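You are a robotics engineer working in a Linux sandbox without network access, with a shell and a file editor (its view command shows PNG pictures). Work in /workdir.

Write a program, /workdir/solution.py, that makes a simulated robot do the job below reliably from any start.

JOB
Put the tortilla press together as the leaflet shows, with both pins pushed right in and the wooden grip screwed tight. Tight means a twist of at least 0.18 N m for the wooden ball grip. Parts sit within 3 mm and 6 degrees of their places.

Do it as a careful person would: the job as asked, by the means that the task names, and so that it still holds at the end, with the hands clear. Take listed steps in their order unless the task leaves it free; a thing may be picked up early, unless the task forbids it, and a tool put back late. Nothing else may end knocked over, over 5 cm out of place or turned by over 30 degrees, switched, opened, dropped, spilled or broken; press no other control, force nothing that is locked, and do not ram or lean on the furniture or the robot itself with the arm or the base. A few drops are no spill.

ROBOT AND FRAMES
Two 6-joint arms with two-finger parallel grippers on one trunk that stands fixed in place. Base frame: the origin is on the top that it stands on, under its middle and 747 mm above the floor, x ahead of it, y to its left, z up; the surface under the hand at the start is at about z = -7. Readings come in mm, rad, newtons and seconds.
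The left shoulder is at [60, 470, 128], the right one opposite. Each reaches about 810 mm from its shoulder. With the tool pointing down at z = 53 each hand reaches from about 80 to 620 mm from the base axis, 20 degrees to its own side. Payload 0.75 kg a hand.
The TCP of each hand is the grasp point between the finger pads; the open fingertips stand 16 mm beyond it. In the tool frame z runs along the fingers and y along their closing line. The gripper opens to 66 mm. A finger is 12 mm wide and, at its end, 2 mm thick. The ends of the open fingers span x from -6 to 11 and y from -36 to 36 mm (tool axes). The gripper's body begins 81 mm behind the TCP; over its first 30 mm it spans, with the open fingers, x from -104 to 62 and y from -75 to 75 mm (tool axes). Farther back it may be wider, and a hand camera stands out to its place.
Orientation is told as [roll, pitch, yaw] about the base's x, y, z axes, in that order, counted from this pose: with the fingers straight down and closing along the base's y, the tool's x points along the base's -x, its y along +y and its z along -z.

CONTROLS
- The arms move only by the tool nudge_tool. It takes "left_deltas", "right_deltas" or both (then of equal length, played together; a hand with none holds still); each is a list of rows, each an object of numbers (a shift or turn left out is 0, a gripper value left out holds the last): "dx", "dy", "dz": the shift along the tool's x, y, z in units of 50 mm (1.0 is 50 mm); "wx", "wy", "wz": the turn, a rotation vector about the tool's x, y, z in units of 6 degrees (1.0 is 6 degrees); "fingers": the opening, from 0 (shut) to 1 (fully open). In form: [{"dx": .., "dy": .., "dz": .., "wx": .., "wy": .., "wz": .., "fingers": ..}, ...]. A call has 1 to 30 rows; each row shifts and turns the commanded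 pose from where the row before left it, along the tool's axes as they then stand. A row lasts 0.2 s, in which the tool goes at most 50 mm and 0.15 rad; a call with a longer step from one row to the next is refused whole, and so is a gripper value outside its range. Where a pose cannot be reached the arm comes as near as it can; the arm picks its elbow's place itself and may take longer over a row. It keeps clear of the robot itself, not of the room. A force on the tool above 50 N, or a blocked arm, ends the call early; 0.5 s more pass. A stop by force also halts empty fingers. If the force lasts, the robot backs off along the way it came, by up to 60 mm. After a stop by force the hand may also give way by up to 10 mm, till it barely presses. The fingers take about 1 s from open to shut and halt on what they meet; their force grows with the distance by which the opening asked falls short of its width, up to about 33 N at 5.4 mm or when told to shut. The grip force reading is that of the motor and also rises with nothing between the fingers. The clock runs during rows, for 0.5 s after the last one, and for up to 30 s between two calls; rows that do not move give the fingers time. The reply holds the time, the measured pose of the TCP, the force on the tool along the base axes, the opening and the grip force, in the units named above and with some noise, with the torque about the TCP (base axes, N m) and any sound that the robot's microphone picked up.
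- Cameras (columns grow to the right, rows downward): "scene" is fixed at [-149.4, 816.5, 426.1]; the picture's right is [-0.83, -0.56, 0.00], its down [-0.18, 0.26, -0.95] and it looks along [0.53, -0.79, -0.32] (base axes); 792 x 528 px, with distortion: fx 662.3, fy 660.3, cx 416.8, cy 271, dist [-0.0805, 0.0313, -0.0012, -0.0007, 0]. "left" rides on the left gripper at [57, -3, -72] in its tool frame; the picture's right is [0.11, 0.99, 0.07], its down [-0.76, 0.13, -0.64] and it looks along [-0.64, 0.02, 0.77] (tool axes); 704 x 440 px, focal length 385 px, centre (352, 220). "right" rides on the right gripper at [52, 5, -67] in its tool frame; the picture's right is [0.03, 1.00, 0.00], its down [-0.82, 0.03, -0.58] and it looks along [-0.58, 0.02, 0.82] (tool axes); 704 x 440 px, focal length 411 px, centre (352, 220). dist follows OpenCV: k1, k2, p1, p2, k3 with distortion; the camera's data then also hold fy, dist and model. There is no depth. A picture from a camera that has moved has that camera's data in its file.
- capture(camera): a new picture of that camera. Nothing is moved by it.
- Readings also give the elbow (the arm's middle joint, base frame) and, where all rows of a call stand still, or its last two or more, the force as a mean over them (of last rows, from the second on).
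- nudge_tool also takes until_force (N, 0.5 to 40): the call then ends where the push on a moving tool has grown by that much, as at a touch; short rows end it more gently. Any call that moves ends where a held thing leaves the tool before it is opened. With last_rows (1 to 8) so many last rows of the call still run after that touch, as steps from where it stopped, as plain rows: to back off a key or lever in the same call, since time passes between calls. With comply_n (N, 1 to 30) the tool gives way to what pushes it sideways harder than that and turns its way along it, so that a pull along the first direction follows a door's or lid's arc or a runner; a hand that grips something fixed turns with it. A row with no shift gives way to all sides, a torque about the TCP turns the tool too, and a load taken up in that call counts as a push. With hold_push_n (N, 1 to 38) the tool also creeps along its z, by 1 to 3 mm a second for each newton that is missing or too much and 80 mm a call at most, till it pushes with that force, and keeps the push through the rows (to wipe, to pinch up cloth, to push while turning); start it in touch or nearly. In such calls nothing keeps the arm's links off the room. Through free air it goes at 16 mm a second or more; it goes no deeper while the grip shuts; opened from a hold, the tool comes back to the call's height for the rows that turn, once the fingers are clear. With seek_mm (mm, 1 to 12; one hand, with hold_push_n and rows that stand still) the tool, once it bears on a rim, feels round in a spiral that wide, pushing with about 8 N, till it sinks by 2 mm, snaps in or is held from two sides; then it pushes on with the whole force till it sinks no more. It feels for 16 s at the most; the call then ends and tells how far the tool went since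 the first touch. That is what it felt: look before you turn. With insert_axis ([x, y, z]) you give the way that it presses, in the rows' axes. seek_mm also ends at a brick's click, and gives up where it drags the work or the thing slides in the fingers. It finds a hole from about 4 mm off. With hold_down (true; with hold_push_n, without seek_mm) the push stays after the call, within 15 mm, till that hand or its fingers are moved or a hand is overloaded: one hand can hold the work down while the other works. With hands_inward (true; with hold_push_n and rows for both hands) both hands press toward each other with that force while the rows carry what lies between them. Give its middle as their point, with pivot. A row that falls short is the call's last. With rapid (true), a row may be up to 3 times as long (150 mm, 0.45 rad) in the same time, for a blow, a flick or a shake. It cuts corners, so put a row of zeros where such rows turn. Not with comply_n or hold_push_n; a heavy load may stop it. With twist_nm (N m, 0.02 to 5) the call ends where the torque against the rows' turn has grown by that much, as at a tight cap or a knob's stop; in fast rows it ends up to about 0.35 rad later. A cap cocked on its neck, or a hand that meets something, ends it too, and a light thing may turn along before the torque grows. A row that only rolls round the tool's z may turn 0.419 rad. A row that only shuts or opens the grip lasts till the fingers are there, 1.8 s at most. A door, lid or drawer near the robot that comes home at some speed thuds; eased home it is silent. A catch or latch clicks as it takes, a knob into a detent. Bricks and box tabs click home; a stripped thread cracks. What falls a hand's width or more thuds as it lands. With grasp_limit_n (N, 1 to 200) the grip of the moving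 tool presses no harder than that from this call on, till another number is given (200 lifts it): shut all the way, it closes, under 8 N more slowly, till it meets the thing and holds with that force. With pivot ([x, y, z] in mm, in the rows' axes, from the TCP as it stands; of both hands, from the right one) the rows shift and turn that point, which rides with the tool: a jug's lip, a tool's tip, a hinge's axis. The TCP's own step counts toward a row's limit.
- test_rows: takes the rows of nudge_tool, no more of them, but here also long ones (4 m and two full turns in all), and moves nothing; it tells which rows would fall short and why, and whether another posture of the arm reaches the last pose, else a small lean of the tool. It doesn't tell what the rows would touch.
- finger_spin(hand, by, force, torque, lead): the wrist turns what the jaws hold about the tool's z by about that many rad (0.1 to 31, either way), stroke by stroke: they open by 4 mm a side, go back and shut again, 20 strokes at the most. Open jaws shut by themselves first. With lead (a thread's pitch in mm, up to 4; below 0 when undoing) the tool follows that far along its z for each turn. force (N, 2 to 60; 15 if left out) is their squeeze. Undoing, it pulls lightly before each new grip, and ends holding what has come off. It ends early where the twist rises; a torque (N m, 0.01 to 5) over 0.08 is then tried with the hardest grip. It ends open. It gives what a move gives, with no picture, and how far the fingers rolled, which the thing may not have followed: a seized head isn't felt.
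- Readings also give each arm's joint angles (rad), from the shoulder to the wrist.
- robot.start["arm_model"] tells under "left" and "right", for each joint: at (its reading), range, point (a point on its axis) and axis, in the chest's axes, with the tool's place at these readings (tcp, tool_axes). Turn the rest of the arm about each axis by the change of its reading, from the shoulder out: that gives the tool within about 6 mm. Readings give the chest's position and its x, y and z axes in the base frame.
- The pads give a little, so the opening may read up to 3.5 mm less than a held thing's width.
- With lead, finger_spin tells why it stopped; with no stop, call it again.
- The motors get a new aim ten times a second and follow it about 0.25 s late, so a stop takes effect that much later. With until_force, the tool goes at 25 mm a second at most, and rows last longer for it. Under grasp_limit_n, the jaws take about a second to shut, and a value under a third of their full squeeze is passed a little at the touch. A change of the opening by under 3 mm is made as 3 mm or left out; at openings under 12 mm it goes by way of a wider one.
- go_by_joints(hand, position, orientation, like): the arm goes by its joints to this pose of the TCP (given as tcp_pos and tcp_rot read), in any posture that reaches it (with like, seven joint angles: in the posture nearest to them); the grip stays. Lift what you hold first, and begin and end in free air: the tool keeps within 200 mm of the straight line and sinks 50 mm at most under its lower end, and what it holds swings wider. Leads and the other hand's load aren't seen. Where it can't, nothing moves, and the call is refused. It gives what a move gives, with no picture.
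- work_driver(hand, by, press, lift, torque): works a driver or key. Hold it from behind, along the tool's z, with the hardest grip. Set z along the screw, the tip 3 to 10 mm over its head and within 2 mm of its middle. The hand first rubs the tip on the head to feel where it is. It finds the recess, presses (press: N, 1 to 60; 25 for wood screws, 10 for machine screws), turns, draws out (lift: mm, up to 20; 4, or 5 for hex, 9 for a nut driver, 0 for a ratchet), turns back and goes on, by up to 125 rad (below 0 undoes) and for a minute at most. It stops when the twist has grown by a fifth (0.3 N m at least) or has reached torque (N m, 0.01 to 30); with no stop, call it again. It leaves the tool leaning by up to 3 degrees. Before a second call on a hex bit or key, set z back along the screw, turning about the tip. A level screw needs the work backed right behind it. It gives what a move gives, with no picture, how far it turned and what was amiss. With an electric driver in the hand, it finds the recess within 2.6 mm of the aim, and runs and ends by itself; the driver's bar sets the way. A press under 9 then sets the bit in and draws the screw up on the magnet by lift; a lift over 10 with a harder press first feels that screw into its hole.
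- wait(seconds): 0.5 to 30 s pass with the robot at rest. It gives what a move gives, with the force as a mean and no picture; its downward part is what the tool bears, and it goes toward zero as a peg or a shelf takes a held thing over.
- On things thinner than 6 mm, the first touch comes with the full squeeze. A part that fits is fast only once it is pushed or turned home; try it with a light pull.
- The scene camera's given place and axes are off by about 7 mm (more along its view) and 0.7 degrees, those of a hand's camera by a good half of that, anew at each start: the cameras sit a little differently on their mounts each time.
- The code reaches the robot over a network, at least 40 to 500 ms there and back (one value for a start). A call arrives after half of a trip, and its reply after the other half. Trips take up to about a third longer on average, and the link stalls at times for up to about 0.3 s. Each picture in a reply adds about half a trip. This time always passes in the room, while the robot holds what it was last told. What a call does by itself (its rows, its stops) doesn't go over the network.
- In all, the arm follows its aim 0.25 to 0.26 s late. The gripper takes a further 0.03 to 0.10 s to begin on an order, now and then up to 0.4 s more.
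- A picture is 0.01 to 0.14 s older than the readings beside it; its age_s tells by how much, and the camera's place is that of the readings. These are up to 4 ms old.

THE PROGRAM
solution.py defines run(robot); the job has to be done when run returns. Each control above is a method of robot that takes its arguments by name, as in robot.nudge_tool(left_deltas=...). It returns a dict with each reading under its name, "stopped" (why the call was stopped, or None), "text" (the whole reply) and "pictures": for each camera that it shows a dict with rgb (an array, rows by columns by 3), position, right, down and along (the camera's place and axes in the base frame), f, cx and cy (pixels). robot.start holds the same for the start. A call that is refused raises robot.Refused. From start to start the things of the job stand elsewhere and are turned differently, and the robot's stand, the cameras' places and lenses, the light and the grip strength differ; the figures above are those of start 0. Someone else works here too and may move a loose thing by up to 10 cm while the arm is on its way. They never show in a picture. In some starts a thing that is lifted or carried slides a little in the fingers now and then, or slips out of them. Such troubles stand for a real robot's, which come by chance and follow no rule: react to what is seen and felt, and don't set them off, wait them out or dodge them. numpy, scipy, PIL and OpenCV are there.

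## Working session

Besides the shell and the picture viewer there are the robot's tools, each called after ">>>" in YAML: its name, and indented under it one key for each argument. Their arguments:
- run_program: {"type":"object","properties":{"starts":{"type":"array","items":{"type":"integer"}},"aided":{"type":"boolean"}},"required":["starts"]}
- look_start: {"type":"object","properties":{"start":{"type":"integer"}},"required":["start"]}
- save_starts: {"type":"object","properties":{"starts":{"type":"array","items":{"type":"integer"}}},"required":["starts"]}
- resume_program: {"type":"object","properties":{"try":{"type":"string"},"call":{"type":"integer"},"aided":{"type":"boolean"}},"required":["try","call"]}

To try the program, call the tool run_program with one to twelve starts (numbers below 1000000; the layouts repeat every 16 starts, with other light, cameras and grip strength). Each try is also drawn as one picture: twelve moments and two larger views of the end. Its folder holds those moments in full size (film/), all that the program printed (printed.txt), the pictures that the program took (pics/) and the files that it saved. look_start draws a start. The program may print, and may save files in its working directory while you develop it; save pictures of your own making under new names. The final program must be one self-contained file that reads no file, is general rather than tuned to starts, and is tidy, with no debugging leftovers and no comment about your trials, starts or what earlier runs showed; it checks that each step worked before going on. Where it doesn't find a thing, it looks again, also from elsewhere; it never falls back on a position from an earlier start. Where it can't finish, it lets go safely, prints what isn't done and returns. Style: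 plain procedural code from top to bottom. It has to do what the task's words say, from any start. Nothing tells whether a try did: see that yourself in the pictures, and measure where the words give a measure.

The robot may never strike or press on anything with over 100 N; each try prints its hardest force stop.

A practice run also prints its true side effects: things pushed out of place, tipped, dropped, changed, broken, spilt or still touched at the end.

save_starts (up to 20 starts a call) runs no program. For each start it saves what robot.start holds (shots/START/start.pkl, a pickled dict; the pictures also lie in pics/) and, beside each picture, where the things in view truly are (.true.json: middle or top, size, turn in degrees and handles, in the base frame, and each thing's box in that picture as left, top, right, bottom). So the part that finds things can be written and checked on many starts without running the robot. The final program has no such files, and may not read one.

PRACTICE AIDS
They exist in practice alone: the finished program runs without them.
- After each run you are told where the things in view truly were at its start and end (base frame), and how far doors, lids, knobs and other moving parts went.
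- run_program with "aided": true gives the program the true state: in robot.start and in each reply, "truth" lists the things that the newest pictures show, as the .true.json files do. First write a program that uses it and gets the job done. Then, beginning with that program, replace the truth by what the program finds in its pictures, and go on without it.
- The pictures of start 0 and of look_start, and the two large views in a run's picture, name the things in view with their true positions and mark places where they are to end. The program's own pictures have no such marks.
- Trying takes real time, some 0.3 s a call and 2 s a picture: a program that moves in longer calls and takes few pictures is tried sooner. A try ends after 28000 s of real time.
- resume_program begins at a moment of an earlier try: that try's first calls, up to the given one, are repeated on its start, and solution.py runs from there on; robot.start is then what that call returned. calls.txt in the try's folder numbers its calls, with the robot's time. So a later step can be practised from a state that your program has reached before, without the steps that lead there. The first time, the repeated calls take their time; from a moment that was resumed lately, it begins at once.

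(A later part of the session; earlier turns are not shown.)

```bash
cd /workdir/dev; cat p2_find.py p3_move.py p4_look.py
```

```text
# ---------------------------------------------------------------- finding the parts

GREEN = np.array([-0.7, -0.3])
CELL = 2.5
GRID = np.dstack(np.meshgrid(np.arange(70, 640, CELL), np.arange(-620, 660, CELL), 0, indexing="ij"))
COLOUR = {"base": "not green", "plate": "not green", "lever": "not green", "grip": "wood",
          "first pin": "red", "second pin": "red"}
MIDDLE = {"base": 18 * Z, "plate": 5 * Z, "lever": BAR_MIDDLE, "grip": 23 * Z,
          "first pin": ZERO, "second pin": ZERO}
# How a part may rest: its tilt about its y in degrees, the height of its middle over the board,
# and how many of its headings look alike from afar.
RESTS = {"base": [(0, 18, 2)], "plate": [(0, 5, 1)], "lever": [(0, 10, 2), (90, 3, 2), (-90, 3, 2)],
         "first pin": [(0, 10, 1)], "second pin": [(0, 10, 1)],
         "grip": [(0, 21, 1), (180, 10, 1), (75, 14, 8)]}
SLANT = {"base": 0.002, "plate": 0.02, "lever": 0.04, "grip": (0.1, 0.1, 0),
         "first pin": (0, 0.2, 0), "second pin": (0, 0.2, 0)}


def ground():
    return where("base")[2, 3] if "base" in W["est"] else 4.0


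def middle(name):
    return spot(name, MIDDLE[name])


def learn_colours(hand, shots):
    """Notes how grey and the board's green look to this camera."""
    tints = np.vstack([shot["tint"][(shot["free"] > 0) & (shot["rgb"][..., 1] > 50)][::20]
                       for shot in shots])
    greenness = (tints @ GREEN).clip(-0.25, 0.6)
    divide = np.percentile(greenness, (10, 95)).mean()
    for _ in range(6):
        grey = greenness < divide
        divide = 0.55 * np.median(greenness[grey]) + 0.45 * np.median(greenness[~grey])
    W["colours"][hand] = np.median(tints[grey], 0), divide


def coloured(shot, colour):
    grey, divide = W["colours"][shot["hand"]]
    red, blue = np.moveaxis(shot["tint"] - grey, 2, 0)
    if colour == "red":
        return (red > 0.4) & (red - blue > 0.35)
    if colour == "wood":
        return (red > 0.12) & (red - blue > 0.3) & (blue < -0.5 * red)
    return (shot["tint"] @ GREEN > divide) == (colour == "green")


def from_above(shot, image, height):
    """The image as it would lie on a level plane; zero where the camera doesn't see well."""
    camera = place(shot["hand"] + " camera", W["est"], shot["joints"])[0]
    near = np.linalg.norm(GRID - camera[:3, 3], axis=2) < 1.8 * camera[2, 3] + 30
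    return sample(np.float32(image) * shot["free"], project(shot, camera, GRID + height * Z)) * near


def find_board(shots):
    """The green board's middle, with x toward the leaflet, and its half width and length."""
    votes = sum(from_above(shot, coloured(shot, "green") - 0.4, ground()) for shot in shots)
    green = cv2.morphologyEx(np.uint8(votes > 0), cv2.MORPH_OPEN, np.ones((9, 9), np.uint8))
    if green.sum() < 5000:
        raise Setback("the green board isn't in sight")
    centre, sides, angle = cv2.minAreaRect(np.float32(GRID[green > 0][:, :2]))
    across = np.arctan(np.tan((angle + 90 * (sides[0] > sides[1])) * DEG))
    W["board"], W["board size"] = pose((*centre, 0), across * Z), np.sort(sides) / 2


def footprint(name, T, points):
    """Which of the points lie straight below the part when it has that pose."""
    below = points.reshape(-1, 3) * [1, 1, 0] - 200 * Z
    return behind(name, T, T[:3, 3] + 1e5 * Z, below).reshape(points.shape[:-1])


def resting(name, at, yaw, tilt, height):
    return (pose((*at[:2], ground() + height * size()), yaw * Z) @ turn(tilt * DEG * Y)
            @ pose(-size() * MIDDLE[name]))


def outline_matches(shot, name):
    """Places and turns at which the part's colour and outline show, each with its score."""
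    height = ground() + RESTS[name][0][1]
    solid = from_above(shot, coloured(shot, "not green") - 0.5, height)
    colour = cv2.GaussianBlur(from_above(shot, coloured(shot, COLOUR[name]), height), (0, 0), 2)
    allowed = (colour > 0.35) & (apply(inv(W["board"]), GRID)[..., 0] < W["board size"][0] + 12)
    if not allowed.any():
        return []
    half = 54
    cells = CELL * np.dstack(np.mgrid[-half:half + 1, -half:half + 1, 0:1])
    template = np.float32(footprint(name, resting(name, ZERO, 0, 0, 0), cells))
    template = cv2.GaussianBlur(template, (0, 0), 1) - cv2.GaussianBlur(template, (0, 0), 5)
    template /= template.clip(0).sum()
    yaws = [0] if name == "grip" else range(0, 360, 5)
    scores = np.array([cv2.filter2D(solid, -1, cv2.warpAffine(
        template, cv2.getRotationMatrix2D((half, half), yaw, 1), template.shape)) for yaw in yaws])
    scores = (scores + colour * (COLOUR[name] != "not green")) * allowed
    peaks = (scores > 0.3) & (scores == maximum_filter(scores, (7, 17, 17), mode="wrap"))
    return [(scores[k, i, j], GRID[i, j], yaws[k] * DEG, shot) for k, i, j in np.argwhere(peaks)]


def likeness(name, shots):
    """How well these pictures bear out a part's pose; about zero if it isn't there."""
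    total = 0
    for shot in shots:
        edges = in_sight(shot, name, W["est"])
        if len(edges[0]) >= 15:
            strength = nearest_edges(shot, *predict(shot, name, W["est"], *edges)[:2], 1.3)[2]
            total += (strength.mean() - 0.8 * GOOD_FIT) * len(strength) ** 0.75
    return total


def try_pose(name, guess, doubt, shots, own, limit):
    """Fits a guess of a pose to its own picture and then to the others, leaving the filter as it is.
    Gives the likeness, the new estimates and their covariance."""
    start, result = (W["est"], W["cov"]), (0, W["est"], W["cov"])
    W["est"], W["cov"] = dict(start[0]), start[1].copy()
    assume(name, guess, *doubt)
    if see(own, name, limit):
        for shot in shots:
            if shot is not own:
                see(shot, name)
        result = likeness(name, shots), W["est"], W["cov"]
    W["est"], W["cov"] = start
    return result


def look_alikes(T):
    """Poses in which the lever's bar lies on the same line, with the stud up or to a side."""
    bar = pose(size() * BAR_MIDDLE)
    poses = [T @ bar @ pose(slide * Y, roll * DEG * Y) @ turn(swing * DEG * Z) @ inv(bar)
             for slide, roll, swing in product((0, -22, 22), range(0, 360, 90), (0, 180))]
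    return [T for T in poses if T[2, 2] > -0.7]


def search(name, shots, close=False):
    """Looks for a part anywhere in these pictures."""
    taken = [middle(other) for other in PINS if name in PINS and other != name and other in W["est"]]
    matches = [match for shot in shots for match in outline_matches(shot, name)
               if all(length((match[1] - other)[:2]) > 14 for other in taken)]
    guesses = []
    if name in W["est"]:
        guesses += product([where(name)] + ([seat(name)] if name in EYE else []), shots)
    for _, at, yaw, shot in sorted(matches, key=lambda match: -match[0])[:2 if name == "grip" else 6]:
        for tilt, height, turns in RESTS[name]:
            guesses += [(resting(name, at, yaw + 2 * np.pi * i / turns, tilt, height), shot)
                        for i in range(turns)]
    tried = [(0, W["est"], W["cov"])]
    for T, own in guesses:
        up = abs(T[2, :3])
        tried.append(try_pose(name, T, (30 - 25 * up, SLANT[name] + 0.2 * up), shots, own, 9))
    proof, est, cov = max(tried, key=itemgetter(0))
    if proof and close and name == "lever":
        tried += [try_pose(name, T, ((6, 9, 6), (0.02, 0.06, 0.02)), shots, own, 25)
                  for T, own in product(look_alikes(est[name]), (shots[0], shots[2]))]
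    proof, W["est"], W["cov"] = max(tried, key=itemgetter(0))
    return proof > 0
# ---------------------------------------------------------------- moving

PAD = np.array([2.5, 0, 10])  # the point of the tool at which things are held
STIFFNESS = 1000 * np.array([43, 265, 227, 78, 37, 30])  # N mm per rad
FINGERTIP = np.array([0, 0, 16.4])
HAND_BALLS = np.array([(0, 50, -97, 30), (0, -50, -97, 30), (0, 0, -105, 38), (-75, 0, -108, 33),
                       (45, 0, -85, 22), (0, 0, -150, 40), (0, 0, -200, 40)])
FINGER_BALLS = np.array([(2.5, 1, 11, 5), (2, 4, 0, 9), (0, 9, -15, 14), (-2, 16, -35, 20),
                         (-4, 24, -58, 24)])


def hand_of(name):
    """The hand that a part rides with, or None."""
    while name and name not in HANDS:
        name = W["parent"].get(name)
    return name


def tool_for(name, goal):
    """The pose of the hand that puts what it holds, or itself, at goal."""
    return goal @ inv(where(name)) @ where(hand_of(name))


def part_points(names):
    return np.vstack([np.zeros((0, 3))] + [spot(name, SHAPES[name]["edges"][::4, :3])
                                           for name in names if name in W["est"]])


def obstacles(*but):
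    return part_points(name for name in PARTS if name not in but and not hand_of(name))


def arm_balls(hand, tool, width):
    """Centres and radii of balls that cover fingers, hand and forearm; the last is the elbow."""
    q = joints_for(hand, tool)
    elbow = SHOULDER[hand] + apply(turn(q[0] * Z) @ turn(q[1] * Y), UPPER_ARM)
    centres = apply(tool, np.vstack(both_fingers(FINGER_BALLS[:, :3], width) + [HAND_BALLS[:, :3]]))
    forearm = np.linspace(centres[-1], elbow, 6)[1:]
    return (np.vstack([centres, forearm]),
            np.r_[FINGER_BALLS[:, 3], FINGER_BALLS[:, 3], HAND_BALLS[:, 3], [35] * 5])


def gap_to(points, centres, radii):
    """The least gap between the balls and posts that reach up to the points."""
    apart = centres[:, None] - points
    apart[..., 2] = apart[..., 2].clip(0)
    return (np.linalg.norm(apart, axis=2).min(1, initial=999) - radii).min()


def room_for(hand, tool, width=66):
    """The least gap between an arm and the leaflet, camera pole, wall and other arm."""
    centres, radii = arm_balls(hand, tool, width)
    others, other_radii = arm_balls(OTHER[hand], where(OTHER[hand]), opening(OTHER[hand]))
    gaps = [np.linalg.norm(centres[:, :2], axis=1) - 55, centres[:, 1] + 580,
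            (np.linalg.norm(centres[:, None] - others, axis=2) - other_radii).min(1)]
    if "board" in W:
        gaps.append(W["board size"][0] + 25 + 0.35 * centres[:, 2] - apply(inv(W["board"]), centres)[:, 0])
    return (np.array(gaps) - radii).min()


def rows_along(path):
    steps = [inv(a) @ b for a, b in zip(path, path[1:])]
    return [dict(zip(("dx", "dy", "dz", "wx", "wy", "wz"),
                     np.r_[T[:3, 3] / 50, rotation_of(T) / (6 * DEG)].tolist())) for T in steps]


def nudge(hand, rows, **options):
    """Plays the rows. False if they were stopped."""
    for i in range(0, len(rows), 30):
        stopped = read(W["robot"].nudge_tool(**{hand + "_deltas": rows[i:i + 30]}, **options))["stopped"]
        if stopped:
            W["aim"][hand] = W["joints"][hand]
        for holder, (name, width) in W["held"].items():
            if opening(holder) < 0.45 * width:
                raise Setback(f"the {name} has slipped from the fingers")
        if stopped:
            return False
    return True


def way(hand, q, by, count):
    """Poses of the tool as the joints turn: a straight line if it is short, and never below one."""
    path = [chain(hand, q + t * by)[0] for t in np.linspace(0, 1, count + 1)]
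    for T, straight in zip(path, np.linspace(path[0][:3, 3], path[-1][:3, 3], count + 1)):
        T[:3, 3] = straight if abs(by).max() < 0.45 else [*T[:2, 3], max(T[2, 3], straight[2])]
    return path


def move_joints(hand, by, step=30, share=1.0):
    """Turns the joints, each after taking up that share of the lead which its friction asks for."""
    q, old = W["joints"][hand], W["lead"][hand]
    full = np.where(abs(by) > 1e-6, np.sign(by) * JOINT_LAG, old)
    lead = old + share * (full - old)
    count, excess = 0, 2
    while excess > 1:
        count = max(count + 1, int(count * excess))
        path = way(hand, q + JOINT_SAG + lead, by, count)
        excess = max(max(length(T[:3, 3]) / step, length(rotation_of(T)) / 0.11)
                     for T in (inv(a) @ b for a, b in zip(path, path[1:])))
    path = [chain(hand, q + JOINT_SAG + old)[0]] + path[1 if abs(by).max() < 0.03 else 0:]
    W["aim"][hand] = W["aim"][hand] + lead - old + by
    nudge(hand, rows_along(path))
    went = W["joints"][hand] - q
    lead = np.clip(lead + by - went, -JOINT_LAG, JOINT_LAG)
    W["lead"][hand] = lead + (full - lead) * np.clip(went * np.sign(by) / 0.02, 0, 1)


def move(name, goal, step=30):
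    """Moves a hand, or the part that it holds, to goal or as near as the arm reaches."""
    hand = hand_of(name)
    q = joints_for(hand, tool_for(name, goal))
    q += max(0, JOINT_LOW[2] - 0.05 - q[2]) * np.array([0, -0.5, 1, 0, -0.5, 0])
    by = q.clip(JOINT_LOW - 0.05, JOINT_HIGH + 0.05) - W["joints"][hand]
    by[abs(by) < [0.001, 0.001, 0.002, 0.008, 0.008, 0.008]] = 0
    move_joints(hand, by, step)


def guide(name, goal, slack, lift, step):
    """Moves toward goal and up by lift, without straining against errors within slack."""
    move(name, raised(goal @ pose((inv(goal) @ where(name))[:3, 3].clip(-slack, slack)), lift), step)


def force(hand):
    return np.array(W["reply"][hand + "_ft_force"])


def levers(hand, point):
    """How a point that rides with the hand moves as each joint turns."""
    twists = chain(hand, W["joints"][hand] + W["est"][hand + " joints"])[1]
    return twists[:3] + np.cross(twists[3:].T, point).T


def settle(name, goal, point=ZERO, within=1.0, tries=12):
    """Brings a point of a hand or held part to where goal puts it, with the three big joints."""
    hand, landed = hand_of(name), False
    for _ in range(tries):
        here = apply(where(name), point)
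        miss = point - apply(inv(goal), here)
        landed = landed or force(hand)[2] > 10
        if landed:
            miss -= min(0, miss @ goal[2, :3]) * goal[2, :3]
        if (abs(miss) < within).all():
            return
        miss[abs(miss) < 0.5 * np.array(within)] = 0
        arms = levers(hand, here)[:, :3]
        by = np.linalg.solve(arms, goal[:3, :3] @ miss)
        by[abs(by) * np.linalg.norm(arms, axis=0) < 0.35 * np.min(within)] = 0
        move_joints(hand, np.r_[0.8 * by / max(1, abs(by).max() / 0.06), ZERO], 2, 0.6)


def bear(hand, push):
    """Winds up the soft joints, so that the fingers push harder by about that force."""
    move_joints(hand, levers(hand, apply(where(hand), PAD)).T @ push / STIFFNESS, 6, 0)


def ease(hand):
    """Takes the command back to where the arm is, so that it neither pushes nor springs away."""
    move_joints(hand, (W["joints"][hand] - W["aim"][hand]).clip(-0.2, 0.2), 6, 0)
    W["lead"][hand] = np.zeros(6)


def travel(name, goal):
    """Goes up, over and down to goal, no higher than it takes to pass clear of everything."""
    hand = hand_of(name)
    ends = [where(hand), tool_for(name, goal)]
    load = apply(inv(ends[0]), part_points(part for part in PARTS if hand_of(part) == hand))
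    load = np.vstack([load, *both_fingers(FINGERTIP, opening(hand))])
    posts, plans = obstacles(), []
    for height in (30, 45, 60, 80, 100, 125, 160):
        over = [raised(T, max(0, ground() + height - apply(T, load)[:, 2].min())) for T in ends]
        a, b = (joints_for(hand, T) for T in over)
        gap = min(min(gap_to(posts, apply(T, load), 0), room_for(hand, T, opening(hand)) + 8,
                      gap_to(posts, *arm_balls(hand, T, opening(hand))),
                      apply(T, load)[:, 2].min() - ground() - 10) for T in way(hand, a, b - a, 14))
        plans.append((min(gap, 15) - 0.02 * height, over))
        if gap > 15:
            break
    over = max(plans, key=lambda plan: plan[0])[1]
    if over[0][2, 3] > ends[0][2, 3] + 2:
        move(hand, over[0], 20)
    move(hand, over[1], 22 if len(load) > 2 else 35)
    if over[1][2, 3] > ends[1][2, 3] + 2:
        move(hand, ends[1], 15)
    W["aim"][hand] = W["joints"][hand] + W["lead"][hand]


def fingers(hand, width, **options):
    nudge(hand, [{"fingers": float(np.clip(width / 66, 0, 1))}, {}], **options)


def view_pose(hand, target, bearing, dip, distance):
    """The tool's pose from which the camera sees target just off the fingertips."""
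    eye = W["est"][hand + " camera"][:3, 3] * [1, 0, 1]
    sight = unit(np.array([16, 0, 16]) - eye)
    T = turn(bearing * Z) @ turn((np.arctan2(-sight[0], sight[2]) + dip + np.pi / 2) * Y)
    return pose(target - apply(T, eye + distance * sight)) @ T


def aim_camera(hand, target, bearing, dip, distance, room=20):
    """Goes as near to the wished view of target as the arm safely can."""
    changes = [(swing, nod, farther) for swing in range(-180, 180, 15)
               for nod in (0, -12, 12, -24, 24, 36) for farther in (0, -30, 40, 90, 150)
               if 12 * DEG < dip + nod * DEG < 85 * DEG]
    posts = obstacles()
    others, radii = arm_balls(OTHER[hand], where(OTHER[hand]), opening(OTHER[hand]))
    held = [name for name, _ in W["held"].values()]
    for swing, nod, farther in sorted(changes, key=lambda c: length(np.array(c) / (30, 20, 60))):
        goal = view_pose(hand, target, bearing + swing * DEG, dip + nod * DEG, distance + farther)
        sight = np.linspace((goal @ W["est"][hand + " camera"])[:3, 3], target, 12)[:-3, None]
        if (joint_margin(hand, goal) > 0.03 and goal[2, 3] > ground() + 55 and room_for(hand, goal) > room
                and gap_to(posts, *arm_balls(hand, goal, 66)) > 25
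                and (np.linalg.norm(sight - others, axis=2) - radii).min() > 5
                and not any(behind(name, where(name), sight[0, 0], target[None])[0] for name in held)):
            travel(hand, goal)
            break
    if opening(hand) < 60:
        fingers(hand, 66)


def look(hand, *view):
    aim_camera(hand, *view)
    return snap(hand)


def park(hand):
    goal = pose((300, 400 * SIDE[hand], 170), np.pi * Y)
    if length(where(hand)[:3, 3] - goal[:3, 3]) > 30:
        travel(hand, goal)
# ---------------------------------------------------------------- looking for a part

# Wide views for the left hand, mirrored for the right: x, y, bearing and dip in degrees.
WIDE_VIEWS = ((320, 370, -30, 70), (330, 210, -62, 70), (310, 25, -70, 55))
MORE_VIEWS = ((420, 150, -35, 55), (190, 140, -95, 65), (200, 300, -70, 80), (430, 330, -10, 60),
              (330, 510, 10, 70))


def wide_look(hand, x, y, bearing, dip):
    return look(hand, np.array([x, y * SIDE[hand], 0]), bearing * SIDE[hand] * DEG, dip * DEG, 355)


def glimpse(name, shots):
    """Notes roughly where a part lies, without trusting so small a likeness any further."""
    est, cov = dict(W["est"]), W["cov"].copy()
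    if not search(name, shots):
        return False
    T, W["est"], W["cov"] = where(name), est, cov
    assume(name, T, 10, 0.05)
    return True


def survey():
    """Looks over the whole table with both hands, and learns how their cameras sit."""
    shots = {}
    for hand in HANDS:
        shots[hand] = [wide_look(hand, *view) for view in WIDE_VIEWS]
        for shot in shots[hand]:
            see(shot, hand)
        learn_colours(hand, shots[hand])
        park(hand)
    find_board(shots["left"] + shots["right"])
    search("base", shots["right"]) or search("base", shots["left"])
    for name in PARTS[1:]:
        glimpse(name, shots[OWNER[name]])
    for hand in HANDS[::-1]:
        locate("base", hand)
    find_board(shots["left"] + shots["right"])


def look_around(name, hand):
    """Takes wide views until the part shows. Each call goes on with other views than the last."""
    rounds = list(product((hand, OTHER[hand]), (WIDE_VIEWS, MORE_VIEWS)))
    for _ in rounds:
        eye, views = rounds[W["rounds"] % len(rounds)]
        W["rounds"] += 1
        if eye not in W["held"]:
            park(OTHER[eye])
            if glimpse(name, [wide_look(eye, *view) for view in views]):
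                return
    raise Setback(f"the {name} is nowhere to be seen")


def locate(name, hand):
    """Measures a part's pose from two sides, and follows it if it isn't where it was."""
    found = name in W["est"]
    for attempt in range(6):
        if not found:
            look_around(name, hand)
        park(OTHER[hand])
        target = middle(name)
        bearing = heading(target - SHOULDER[hand]) + (0, 0.3, 0, -0.3, 0, 0.5)[attempt]
        distance = 240 if name in ("base", "plate") else 195
        shots = [look(hand, target + end * side * where(name)[:3, 1], bearing + side * SIDE[hand] * 35 * DEG,
                      dip * DEG, distance)
                 for side, dip in ((-1, 42), (1, 58)) for end in ((-85, 85) if name == "lever" else (0,))]
        if name == "base":
            loosen(name, (2, 2, 0), 0.02 * Z)
        found = (name == "base" and all([see(shot, name) for shot in shots])) or search(name, shots, True)
        note('located', name, found, middle(name) - target, where(name)[2, :3], [round(fit(shot, name)[0], 2) for shot in shots])
        if found and length(middle(name) - target) < 45:
            if np.mean([fit(shot, name)[0] > GOOD_FIT for shot in shots]) > 0.7:
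                W["rounds"] = 0
                return shots
            found = attempt % 2 == 0
    raise Setback(f"the {name} can't be made out")
```

```bash
cd /workdir/dev; cat p5_take.py p6_slide.py
```

```text
# ---------------------------------------------------------------- taking and laying down

def seat(name):
    """The pose that a part has in the finished press."""
    if name == "grip":
        T = where("lever") @ pose(size() * (STUD_TOP * Y + BOSS_TOP * Z))
        return T @ turn(heading((inv(T) @ where(name))[:3, 0]) * Z)
    if name in PINS:
        return where("base") @ pose(size() * (HINGE[name] + (EAR_FACE + PIN_SHOULDER) * X), np.pi * Z)
    return where("base") @ pose(size() * (HINGE[name] - EYE[name]))


def miss(name):
    """Where a part's eye, tip or neck is from its place, in the axes that it has there."""
    point = PIN_TIP if name in PINS else EYE.get(name, ZERO)
    return apply(inv(seat(name)), spot(name, point)) - size() * point


def shaft():
    return size() * (PIN_TIP[0] - PIN_SHOULDER)


def engaged(name, within=7):
    """Whether a pin's tip is in its hinge, or the grip's neck over the stud."""
    if name not in W["est"] or (name == "grip" and "lever" not in W["fitted"]):
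        return False
    x, y, z = miss(name).tolist()
    if name in PINS:
        return bool(2.5 - shaft() < x < 8 and abs(y) < within and np.hypot(y, z) < min(9, x + shaft()))
    return bool(name == "grip" and np.hypot(x, y) < within and -12 < z < 7)


def grasp(point, yaw, pitch):
    """The tool's pose in a part's axes: from above, leaning back by pitch from the heading yaw."""
    return pose(size() * np.array(point), yaw * DEG * Z) @ turn((180 - pitch) * DEG * Y) @ pose(-PAD)


def grasps_for(name, up):
    """How wide a part is where it is taken from its side up, and the grasps, each with its cost."""
    if name in PINS:
        return 17.8, [(abs(pitch - 24) / 15, grasp(-X, 0, pitch)) for pitch in (8, 16, 24, 30)]
    if name == "lever" and up[2] < 0.7:
        lying = pose(BAR_MIDDLE * Z, np.sign(up[0]) * np.pi / 2 * Y)
        return 12.9, [(abs(pitch) / 30, lying @ grasp((0, 135, 1.5), yaw, pitch))
                      for yaw in (90, -90) for pitch in (0, 15, -15)]
    if name in EYE:
        width, point, toward_eye = ((11.2, (0, 6, 16.8), 90) if name == "plate"
                                    else (13.2, (0, 108, -0.5), -90))
        return width, [(abs(pitch) / 30 + (yaw != toward_eye), grasp(point, yaw, pitch))
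                       for yaw in (90, -90) for pitch in (0, 15, 30, -15, -30)]
    if up[2] > 0.7:
        return 31.4, [(0, grasp(21 * Z, yaw, 0) @ pose(1.5 * X)) for yaw in range(0, 360, 20)]
    if up[2] < -0.7:
        return 20.4, [(0, turn(np.pi * X) @ grasp(-5 * Z, yaw, 0)) for yaw in range(0, 360, 20)]
    lying = turn(heading(up) * Z) @ pose(3 * Z, np.pi / 2 * Y)
    return 20.4, [(0, lying @ grasp(ZERO, yaw, 0)) for yaw in (0, 180)]


def strain(hand, tool, width, posts):
    """Near zero for a pose that the arm takes with ease, and the more the tighter it gets."""
    return (30 * max(0, 0.15 - joint_margin(hand, tool, raised(tool, 40)))
            + 0.2 * max(0, 12 - room_for(hand, tool, width))
            + 0.4 * max(0, 3 - gap_to(posts, *arm_balls(hand, tool, width)))
            + 0.02 * abs(joints_for(hand, tool)[5]))


def close_on(name, hand, hold, width, away=Z, gap=7):
    """Closes the fingers on a part that is so wide, coming from the side away. If a finger lands
    on something next to the part, they come again closer to it; a pin rolls aside for them."""
    width *= size()
    for gaps in ((gap, gap), (2.5, 2.5), (-2.5, 9), (9, -2.5))[:4 if name in PINS else 2]:
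        travel(hand, pose(45 * away) @ where(name) @ hold)
        loosen(name, 1, 0.01 * Z)
        if not see(snap(hand), name):
            raise Setback(f"the {name} is no longer where it was")
        fingers(hand, width + sum(gaps))
        goal = where(name) @ hold @ pose((gaps[0] - gaps[1]) / 2 * Y)
        move(hand, pose(18 * away) @ goal, 8)
        for distance in (15, 10, 5, 0):
            settle(hand, pose(distance * away) @ goal, PAD, 2.5 if distance and min(gaps) > 3 else 1.3, 4)
        if (apply(where(hand), PAD) - apply(goal, PAD)) @ away < 4:
            break
        note('blocked', gaps, apply(where(hand), PAD) - apply(goal, PAD), force(hand))
        ease(hand)
    before = inv(where(hand)) @ where(name)
    fingers(hand, 0, grasp_limit_n=200)
    note('closed on', name, round(opening(hand) - width, 1), apply(before @ hold, PAD) - PAD)
    if not -4.5 < opening(hand) - width < 2.5:
        fingers(hand, width + 14)
        if name in EYE and name not in W["fitted"]:
            del W["est"][name]
        raise Setback(f"the fingers have missed the {name}")
    pad, across = apply(before @ hold, PAD), (before @ hold)[:3, 1]
    return pose(pad * [1, 0, 1], np.cross(across, Y)) @ pose(-pad) @ before


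def loosen_in_hand(name, shift, swing):
    """Allows for a held part having slid between the pads, and swung about them."""
    T = inv(W["est"][name]) @ pose(PAD)
    R = T[:3, :3]
    root = (np.block([[R, np.cross(T[:3, 3], R.T).T], [0 * R, R]])
            * [shift, shift / 3, shift, swing / 2, swing, swing / 3])
    W["cov"][SLOT[name], SLOT[name]] += root @ root.T


def note_held(name, hand, in_hand):
    assume(name, in_hand, 0, 0, hand)
    loosen_in_hand(name, 1.5, 0.04)
    W["held"][hand] = name, opening(hand)


def see_held(name, shots):
    """Fits a held part to the pictures, allowing for a bigger slide if a small one won't do."""
    for shift, swing in ((0, 0), (4, 0.15)):
        loosen_in_hand(name, shift, swing)
        if any([see(shot, name) for shot in shots]):
            return True
    return False


def upright(name):
    return name in PINS or name not in W["est"] or bool(where(name)[2, 2] > 0.7)


def taker(name):
    """The hand that picks a part up: its usual one, unless the other is much nearer."""
    if name not in W["est"]:
        return OWNER[name]
    return min(HANDS, key=lambda hand: length(middle(name) - SHOULDER[hand])
               - (hand == OWNER[name]) * (250 if name in PINS else 40))


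def worker(name):
    """The hand that fits a part. One that isn't upright is turned by passing it to the other hand."""
    hand = hand_of(name) or taker(name)
    return hand if upright(name) else OTHER[hand]


def hand_over(name):
    giver, plans = hand_of(name), []
    hand, (width, grasps) = OTHER[giver], grasps_for(name, Z)
    if name != "grip":
        grasps = [(cost + strain(hand, seat(name) @ hold, 30, obstacles(*PARTS)), hold)
                  for cost, hold in grasps]
    for tilt, spin, (cost, hold) in product((45, 90), range(0, 360, 15), grasps):
        T = (pose((290, 0, 250), SIDE[giver] * tilt * DEG * X) @ turn(spin * DEG * Z)
             @ pose(-size() * MIDDLE[name]))
        tools = {giver: tool_for(name, T), hand: T @ hold}
        (a, a_radii), (b, b_radii) = (arm_balls(arm, tool, 40) for arm, tool in tools.items())
        gap = (np.linalg.norm(a[:, None] - b, axis=2) - a_radii[:, None] - b_radii).min()
        plans.append((min(gap, 12) / 8 - cost / 2 + sum(
            8 * min(joint_margin(arm, tool), 0.3) - 0.05 * abs(joints_for(arm, tool)[5])
            for arm, tool in tools.items()), T, hold))
    _, goal, hold = max(plans, key=lambda plan: plan[0])
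    move(giver, raised(where(giver), 110), 20)
    travel(name, goal)
    fingers(hand, 66)
    travel(hand, where(name) @ pose(80 * Z) @ hold)
    loosen_in_hand(name, 1, 0.05)
    see_held(name, [snap(eye) for eye in (giver, hand)])
    in_hand = close_on(name, hand, hold, width, where(name)[:3, 2])
    del W["held"][giver]
    note_held(name, hand, in_hand)
    fingers(giver, opening(giver) + 26)
    move(giver, where(giver) @ pose(-70 * Z), 12)
    park(giver)
    see_held(name, [snap(hand)])
    mark('handed over')


def take(name):
    """Grasps a part so that it can be brought to its place, and lifts it if it lies loose."""
    hand = taker(name)
    park(OTHER[hand])
    (width, grasps), posts = grasps_for(name, where(name)[2, :3]), obstacles(name)
    ends = [(where(name), posts)] + [(seat(name), posts[:0])] * (name != "grip" and upright(name))
    hold = min(grasps, key=lambda g: g[0] + sum(strain(hand, T @ g[1], width + 14, near)
                                                for T, near in ends))[1]
    W["taken from"] = where(name)
    note_held(name, hand, close_on(name, hand, hold, width))
    if not engaged(name):
        move(hand, raised(where(hand), 30), 10)
    see_held(name, [snap(hand)])
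    mark(name + ' held')
    if not upright(name):
        hand_over(name)
    return hand_of(name)


def let_go(hand):
    """Opens the fingers, if they hold a part, and lifts the hand clear."""
    if hand in W["held"]:
        name, width = W["held"].pop(hand)
        attach(name, None)
        loosen(name, 2, SLANT[name] + 0.03 * Z)
        fingers(hand, width + 14)
    move(hand, raised(where(hand), 45), 12)


def see_again(name, shots, shift, swing):
    """Fits a part of the press anew, which may have shifted and swung round by about that much."""
    loosen(name, shift, swing * Z)
    return any([see(shot, name) for shot in shots])


def watch(name, shift=0.4, swing=0.015, both=False):
    """Measures the held part and the press, with its hand's camera or with both."""
    hand = hand_of(name)
    loosen_in_hand(name, shift, swing)
    shots = [snap(eye) for eye in ((OTHER[hand], hand) if both else (hand,))]
    held, base = see_held(name, shots), see_again("base", shots, (shift, shift, 0), swing / 3)
    if name == "lever":
        see(shots[-1], "plate")
    return held and (see_again("lever", shots, 0.2, swing / 2) if name == "grip" else base)


def look_on(name, hand, inward):
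    """Brings the free hand's camera to where it sees the held part meet the press, looking toward
    the middle of the press by that share."""
    target = spot("base", TALL_HINGE + STUD_TOP * Y if name == "grip" else HINGE[name] + 5 * Z)
    ahead = unit(target - SHOULDER[hand])
    if name == "grip":
        aim_camera(hand, target, heading(ahead), 22 * DEG, 240, 55)
    else:
        aim_camera(hand, target, heading(ahead + inward * unit(middle("base") - target)), 42 * DEG, 210)


def bring(name, offset):
    """Carries the held part to that offset from its place, following the press if it has been moved."""
    eye = OTHER[hand_of(name)]
    for _ in range(3):
        travel(name, seat(name) @ offset)
        if name not in PINS:
            look_on(name, eye, -0.3)
        if watch(name, 2, 0.05, name not in PINS):
            return
        locate("base", eye)
        park(eye)
        if awkwardness(base_state()[None], obstacles(*PARTS), name)[0] > 25:
            break
    raise Setback("the base isn't where it was")


def lower_between_ears(name):
    """Lowers the held part until it lies on the press, with its eye by the stop behind the ears."""
    hand, eye, over = hand_of(name), size() * EYE[name], 17.5 * size() + 4.5
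    bring(name, pose((over + 12) * Z))
    look_on(name, OTHER[hand], 0.8)
    watch(name, 0.3, 0.01, True)
    for _ in range(6):
        move(name, raised(seat(name), over), 6)
        settle(name, raised(seat(name), over), eye, (0.5, 1.2, 1.8))
        settle(name, raised(seat(name), 8), eye, (0.5, 1.2, 3.5), 3)
        watch(name, 0.6, 0.04, True)
        note('between', miss(name))
        if length(miss(name)[1:]) < 14 and abs(miss(name)[0]) < 3:
            move(name, raised(seat(name), 4), 3)
            settle(name, seat(name) @ pose((0, 0.8 * np.sign(HINGE[name][1]), 1.5)), eye, (1.5, 0.7, 1.5), 6)
            ease(hand)
            return
    raise Setback(f"the {name} doesn't go between its ears")


def lies_right(name, shots):
    """Measures the plate or the lever on the base, where it can swing a little to either side."""
    seen = see_again(name, shots, (1 + 2 * (name == "plate"), 1, 0.3), 0.03 + 0.03 * (name == "lever"))
    askew = length(rotation_of(inv(seat(name)) @ where(name)))
    note('lies', name, seen, miss(name), rotation_of(inv(seat(name)) @ where(name)) / DEG)
    return seen and (abs(miss(name)) < (2.5, 3, 2.5)).all() and askew < 5 * DEG


def on_top(name):
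    """Whether no later part has been fitted yet."""
    return not W["fitted"] & set(STEPS[STEPS.index(name) + 1:])


def inspect_press(hand):
    """Measures the base, and checks that what lies on it without a pin hasn't shifted."""
    shots = locate("base", hand)
    for name, pin in zip(EYE, PINS):
        if name in W["fitted"] and not lies_right(name, shots) and on_top(name) and not engaged(pin):
            W["fitted"].remove(name)
            raise Setback(f"the {name} has shifted")


def lay(name):
    hand = take(name)
    lower_between_ears(name)
    let_go(hand)
    shots = [snap(eye) for eye in (OTHER[hand], hand)]
    see_again("base", shots, 0.3, 0.003)
    if not lies_right(name, shots):
        raise Setback(f"the {name} doesn't lie in its place")
    attach(name, "base")
# ---------------------------------------------------------------- making room and reach

# For each step, the point of the base that the hand works at, and how far from its shoulder it may be.
REACH = {"plate": (ZERO, 560), "first pin": (LOW_HINGE + 33 * X, 590), "lever": (ZERO, 560),
         "second pin": (TALL_HINGE + 33 * X, 590), "grip": (TALL_HINGE + STUD_TOP, 547)}
FEET_RADIUS = 85


def base_state():
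    T = where("base")
    return np.array([*T[:2, 3], heading(T[:3, 0])])


def in_base_axes(states, points):
    """The points' level coordinates in the axes of a base at each of the states (x, y, yaw)."""
    turned = ((points[:, 0] - states[:, :1] + 1j * (points[:, 1] - states[:, 1:2]))
              * np.exp(-1j * states[:, 2:])) / size()
    return turned.real, turned.imag


def crowding(states, posts):
    """By how many mm a base at each of the states is too near to other parts or the board's edge."""
    x, y = in_base_axes(states, posts)
    gap = np.minimum(np.hypot(x, y) - 81, np.hypot(x, abs(y) - 92) - 30).min(1, initial=99)
    beyond = abs(apply(inv(W["board"]), states * [1, 1, 0])[:, :2]) + 95 * size() - W["board size"]
    return 2 * ((8 - gap).clip(0) + beyond.clip(0).sum(1))


def awkwardness(states, posts, name):
    """By how many mm reach and room fall short for fitting a part. A pin has to go in along the
    arm's reach, where the arm pushes well and gives way sideways."""
    point, reach = REACH[name]
    shoulder = in_base_axes(states, SHOULDER[worker(name)][None])
    x, y = shoulder[0][:, 0] - point[0], shoulder[1][:, 0] - point[1]
    short = (size() * np.hypot(x, y) - reach).clip(0)
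    if name in PINS:
        short += 2 * (abs(np.arctan2(y, x)) / DEG - 12).clip(0)
    if name in ("first pin", "grip"):
        turned = states[:, 2] - heading(W["board"][:3, 0])
        ahead = apply(inv(W["board"]), states * [1, 1, 0])[:, 0] - size() * point[1] * np.sin(turned)
        short += 0.7 * (ahead + 30 - W["board size"][0]).clip(0)
    if name == "first pin":
        x, y = in_base_axes(states, posts[posts[:, 2] > ground() + 12])
        short += np.minimum(45 - abs(x - 68), 28 - abs(y - point[1])).max(1, initial=0)
    return short


def slide_path(change):
    """The base's states along a steady turn about one point, from where it is now."""
    angles = np.linspace(0, change[2] + 1e-6, 9)
    shifts = complex(*change[:2]) * np.expm1(1j * angles) / np.expm1(1j * angles[-1])
    return base_state() + np.c_[shifts.real, shifts.imag, angles]


def skid(changes, handle):
    """By how many mm each slide strays from how the base would trail after the handle by itself.
    That much the fingers have to force, which twists the handle out of them."""
    angles = changes[:, 2] + 1e-6
    pull = changes @ [1, 1j, 0] * 1j * angles / np.expm1(1j * angles) * np.exp(-1j * base_state()[2])
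    return (abs(pull.real + FEET_RADIUS ** 2 * angles / handle[1])
            - 0.25 * np.hypot(abs(pull), FEET_RADIUS * angles)).clip(0)


def drawbacks(states, posts, steps):
    return crowding(states, posts) + sum(weight * awkwardness(states, posts, name)
                                         for weight, name in zip((1.5, 0.5, 0.5, 0.5), steps))


def best_slide(handle, posts, steps):
    changes = np.mgrid[-160:161:10, -200:201:10, -175:180:5].reshape(3, -1).T * [1, 1, DEG]
    effort = 3 * skid(changes, handle) + 0.05 * np.linalg.norm(changes * [1, 1, 80], axis=1)
    likely = np.argsort(effort + drawbacks(base_state() + changes, posts[:0], steps))[:3000]
    costs = effort[likely] + drawbacks(base_state() + changes[likely], posts, steps)
    paths = [(costs[i], slide_path(changes[likely[i]])) for i in np.argsort(costs)[:600]]
    return min(paths, key=lambda path: path[0] + crowding(path[1][1:], posts).max())[1]


def plan_slide(posts, steps):
    """The part, hand, grasp, width and path for the slide that best suits the steps to come, by a
    free pair of ears or by the pinned lever. None if no slide helps."""
    handles = [("base", 49, HINGE[pin] + Z - X) for pin in PINS if not engaged(pin)]
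    handles += [("lever", 13.2, np.array([0, 65, 53]))] * engaged("second pin")
    plans = [(drawbacks(base_state()[None], posts, steps)[0] - 5, None)]
    for name, width, handle in handles:
        states = best_slide(handle, posts, steps)
        path = [pose((x, y, ground()), yaw * Z) for x, y, yaw in states]
        for hand, yaw, pitch in product(HANDS, (90, -90), (0, 20, -20)):
            hold = grasp(handle, yaw, pitch)
            strains = [strain(hand, T @ hold, min(66, width + 20), posts) for T in path]
            flips = abs(np.diff([joints_for(hand, T @ hold)[5] for T in path[:1] + path])) > 2
            costs = drawbacks(states, posts, steps) + 25 * np.maximum.accumulate(strains + 99 * flips) ** 2
            plans += [(costs[end] + abs(pitch) / 5 + (54 - handle[2]) / 5,
                       (name, hand, hold, width, path[1:end + 1])) for end in range(2, 9)]
    cost, plan = min(plans, key=lambda plan: plan[0])
    note('slide', base_state() / [1, 1, DEG], round(plans[0][0]), plan and (plan[1], round(plan[2][1, 3]), len(plan[4]), plan[4][-1][:2, 3], round(heading(plan[4][-1][:3, 0]) / DEG)), round(cost))
    return plan


def slide_base(name, hand, hold, width, path):
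    """Slides the press along the path, by a grasp on the base or on the lever, bearing a little of
    its weight so that the board stays. The lever has to take up the play of its hinge first."""
    hinge = inv(where("base")) @ seat(name) if name == "lever" else np.eye(4)
    hold = inv(hinge) @ hold
    aside = apply(inv(where("base")) @ path[-1] @ hinge, hold[:3, 3])[0]
    grasped = hinge @ turn(-np.clip(aside / 60, -0.08, 0.08) * (name == "lever") * Z) @ hold
    park(OTHER[hand])
    close_on(name, hand, hold, width)
    for T in path + path[-1:]:
        guide(hand, T @ grasped, 2 * Z, 1.5, 8)
        if abs(opening(hand) - size() * width) > 5:
            break
    ease(hand)
    T = where(hand) @ inv(grasped)
    assume("base", pose((*T[:2, 3], ground()), heading(T[:3, 0]) * Z), (8, 8, 1), SLANT["base"] + 0.08 * Z)
    fingers(hand, size() * width + 20)
    let_go(hand)
    locate("base", hand)
    inspect_press(OTHER[hand])
    note('slid', base_state() / [1, 1, DEG])


def make_room(name):
    """Slides the press over the board until the hands have reach and room to fit this part. Before
    the lever covers the last free ears, the steps after it count too. True if a hand had to move."""
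    steps = [step for step in STEPS if step not in W["fitted"]]
    loose = [part for part in steps
             if not (engaged(part) or (part in W["est"] and length((middle(part) - middle("base"))[:2]) < 70))]
    for count in range(5):
        if all(awkwardness(base_state()[None], part_points(loose), step)[0] < 12 + 50 * engaged(name)
               for step in steps[:3 if name == "lever" else 1]):
            return count > 0
        for part in EYE:
            if part in loose and part != name and not count:
                locate(part, taker(part))
        plan = plan_slide(part_points(loose)[::2], steps[:1] if name == "plate" else steps)
        if not plan:
            break
        slide_base(*plan)
    return True


def straighten(name):
    """Swings the pinned plate or lever into line with the base. False if it is in line already."""
    point = np.array((0, -25, 24) if name == "plate" else (0, 160, 0))
    note('in line', name, apply(inv(seat(name)), spot(name, point))[0])
    if abs(apply(inv(seat(name)), spot(name, point))[0]) < 1.7:
        return False
    hand, hold = min(product(HANDS, [grasp(point, yaw, 0) for yaw in (90, -90)]),
                     key=lambda g: strain(g[0], where(name) @ g[1], 30, obstacles(*PARTS)))
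    park(OTHER[hand])
    before = inv(close_on(name, hand, hold, 12.8, gap=16))
    settle(hand, seat(name) @ before, PAD, (4, 0.5, 4), 8)
    ease(hand)
    fingers(hand, 36)
    let_go(hand)
    assume(name, inv(where("base")) @ seat(name), 1, 0.015, "base")
    return True
```

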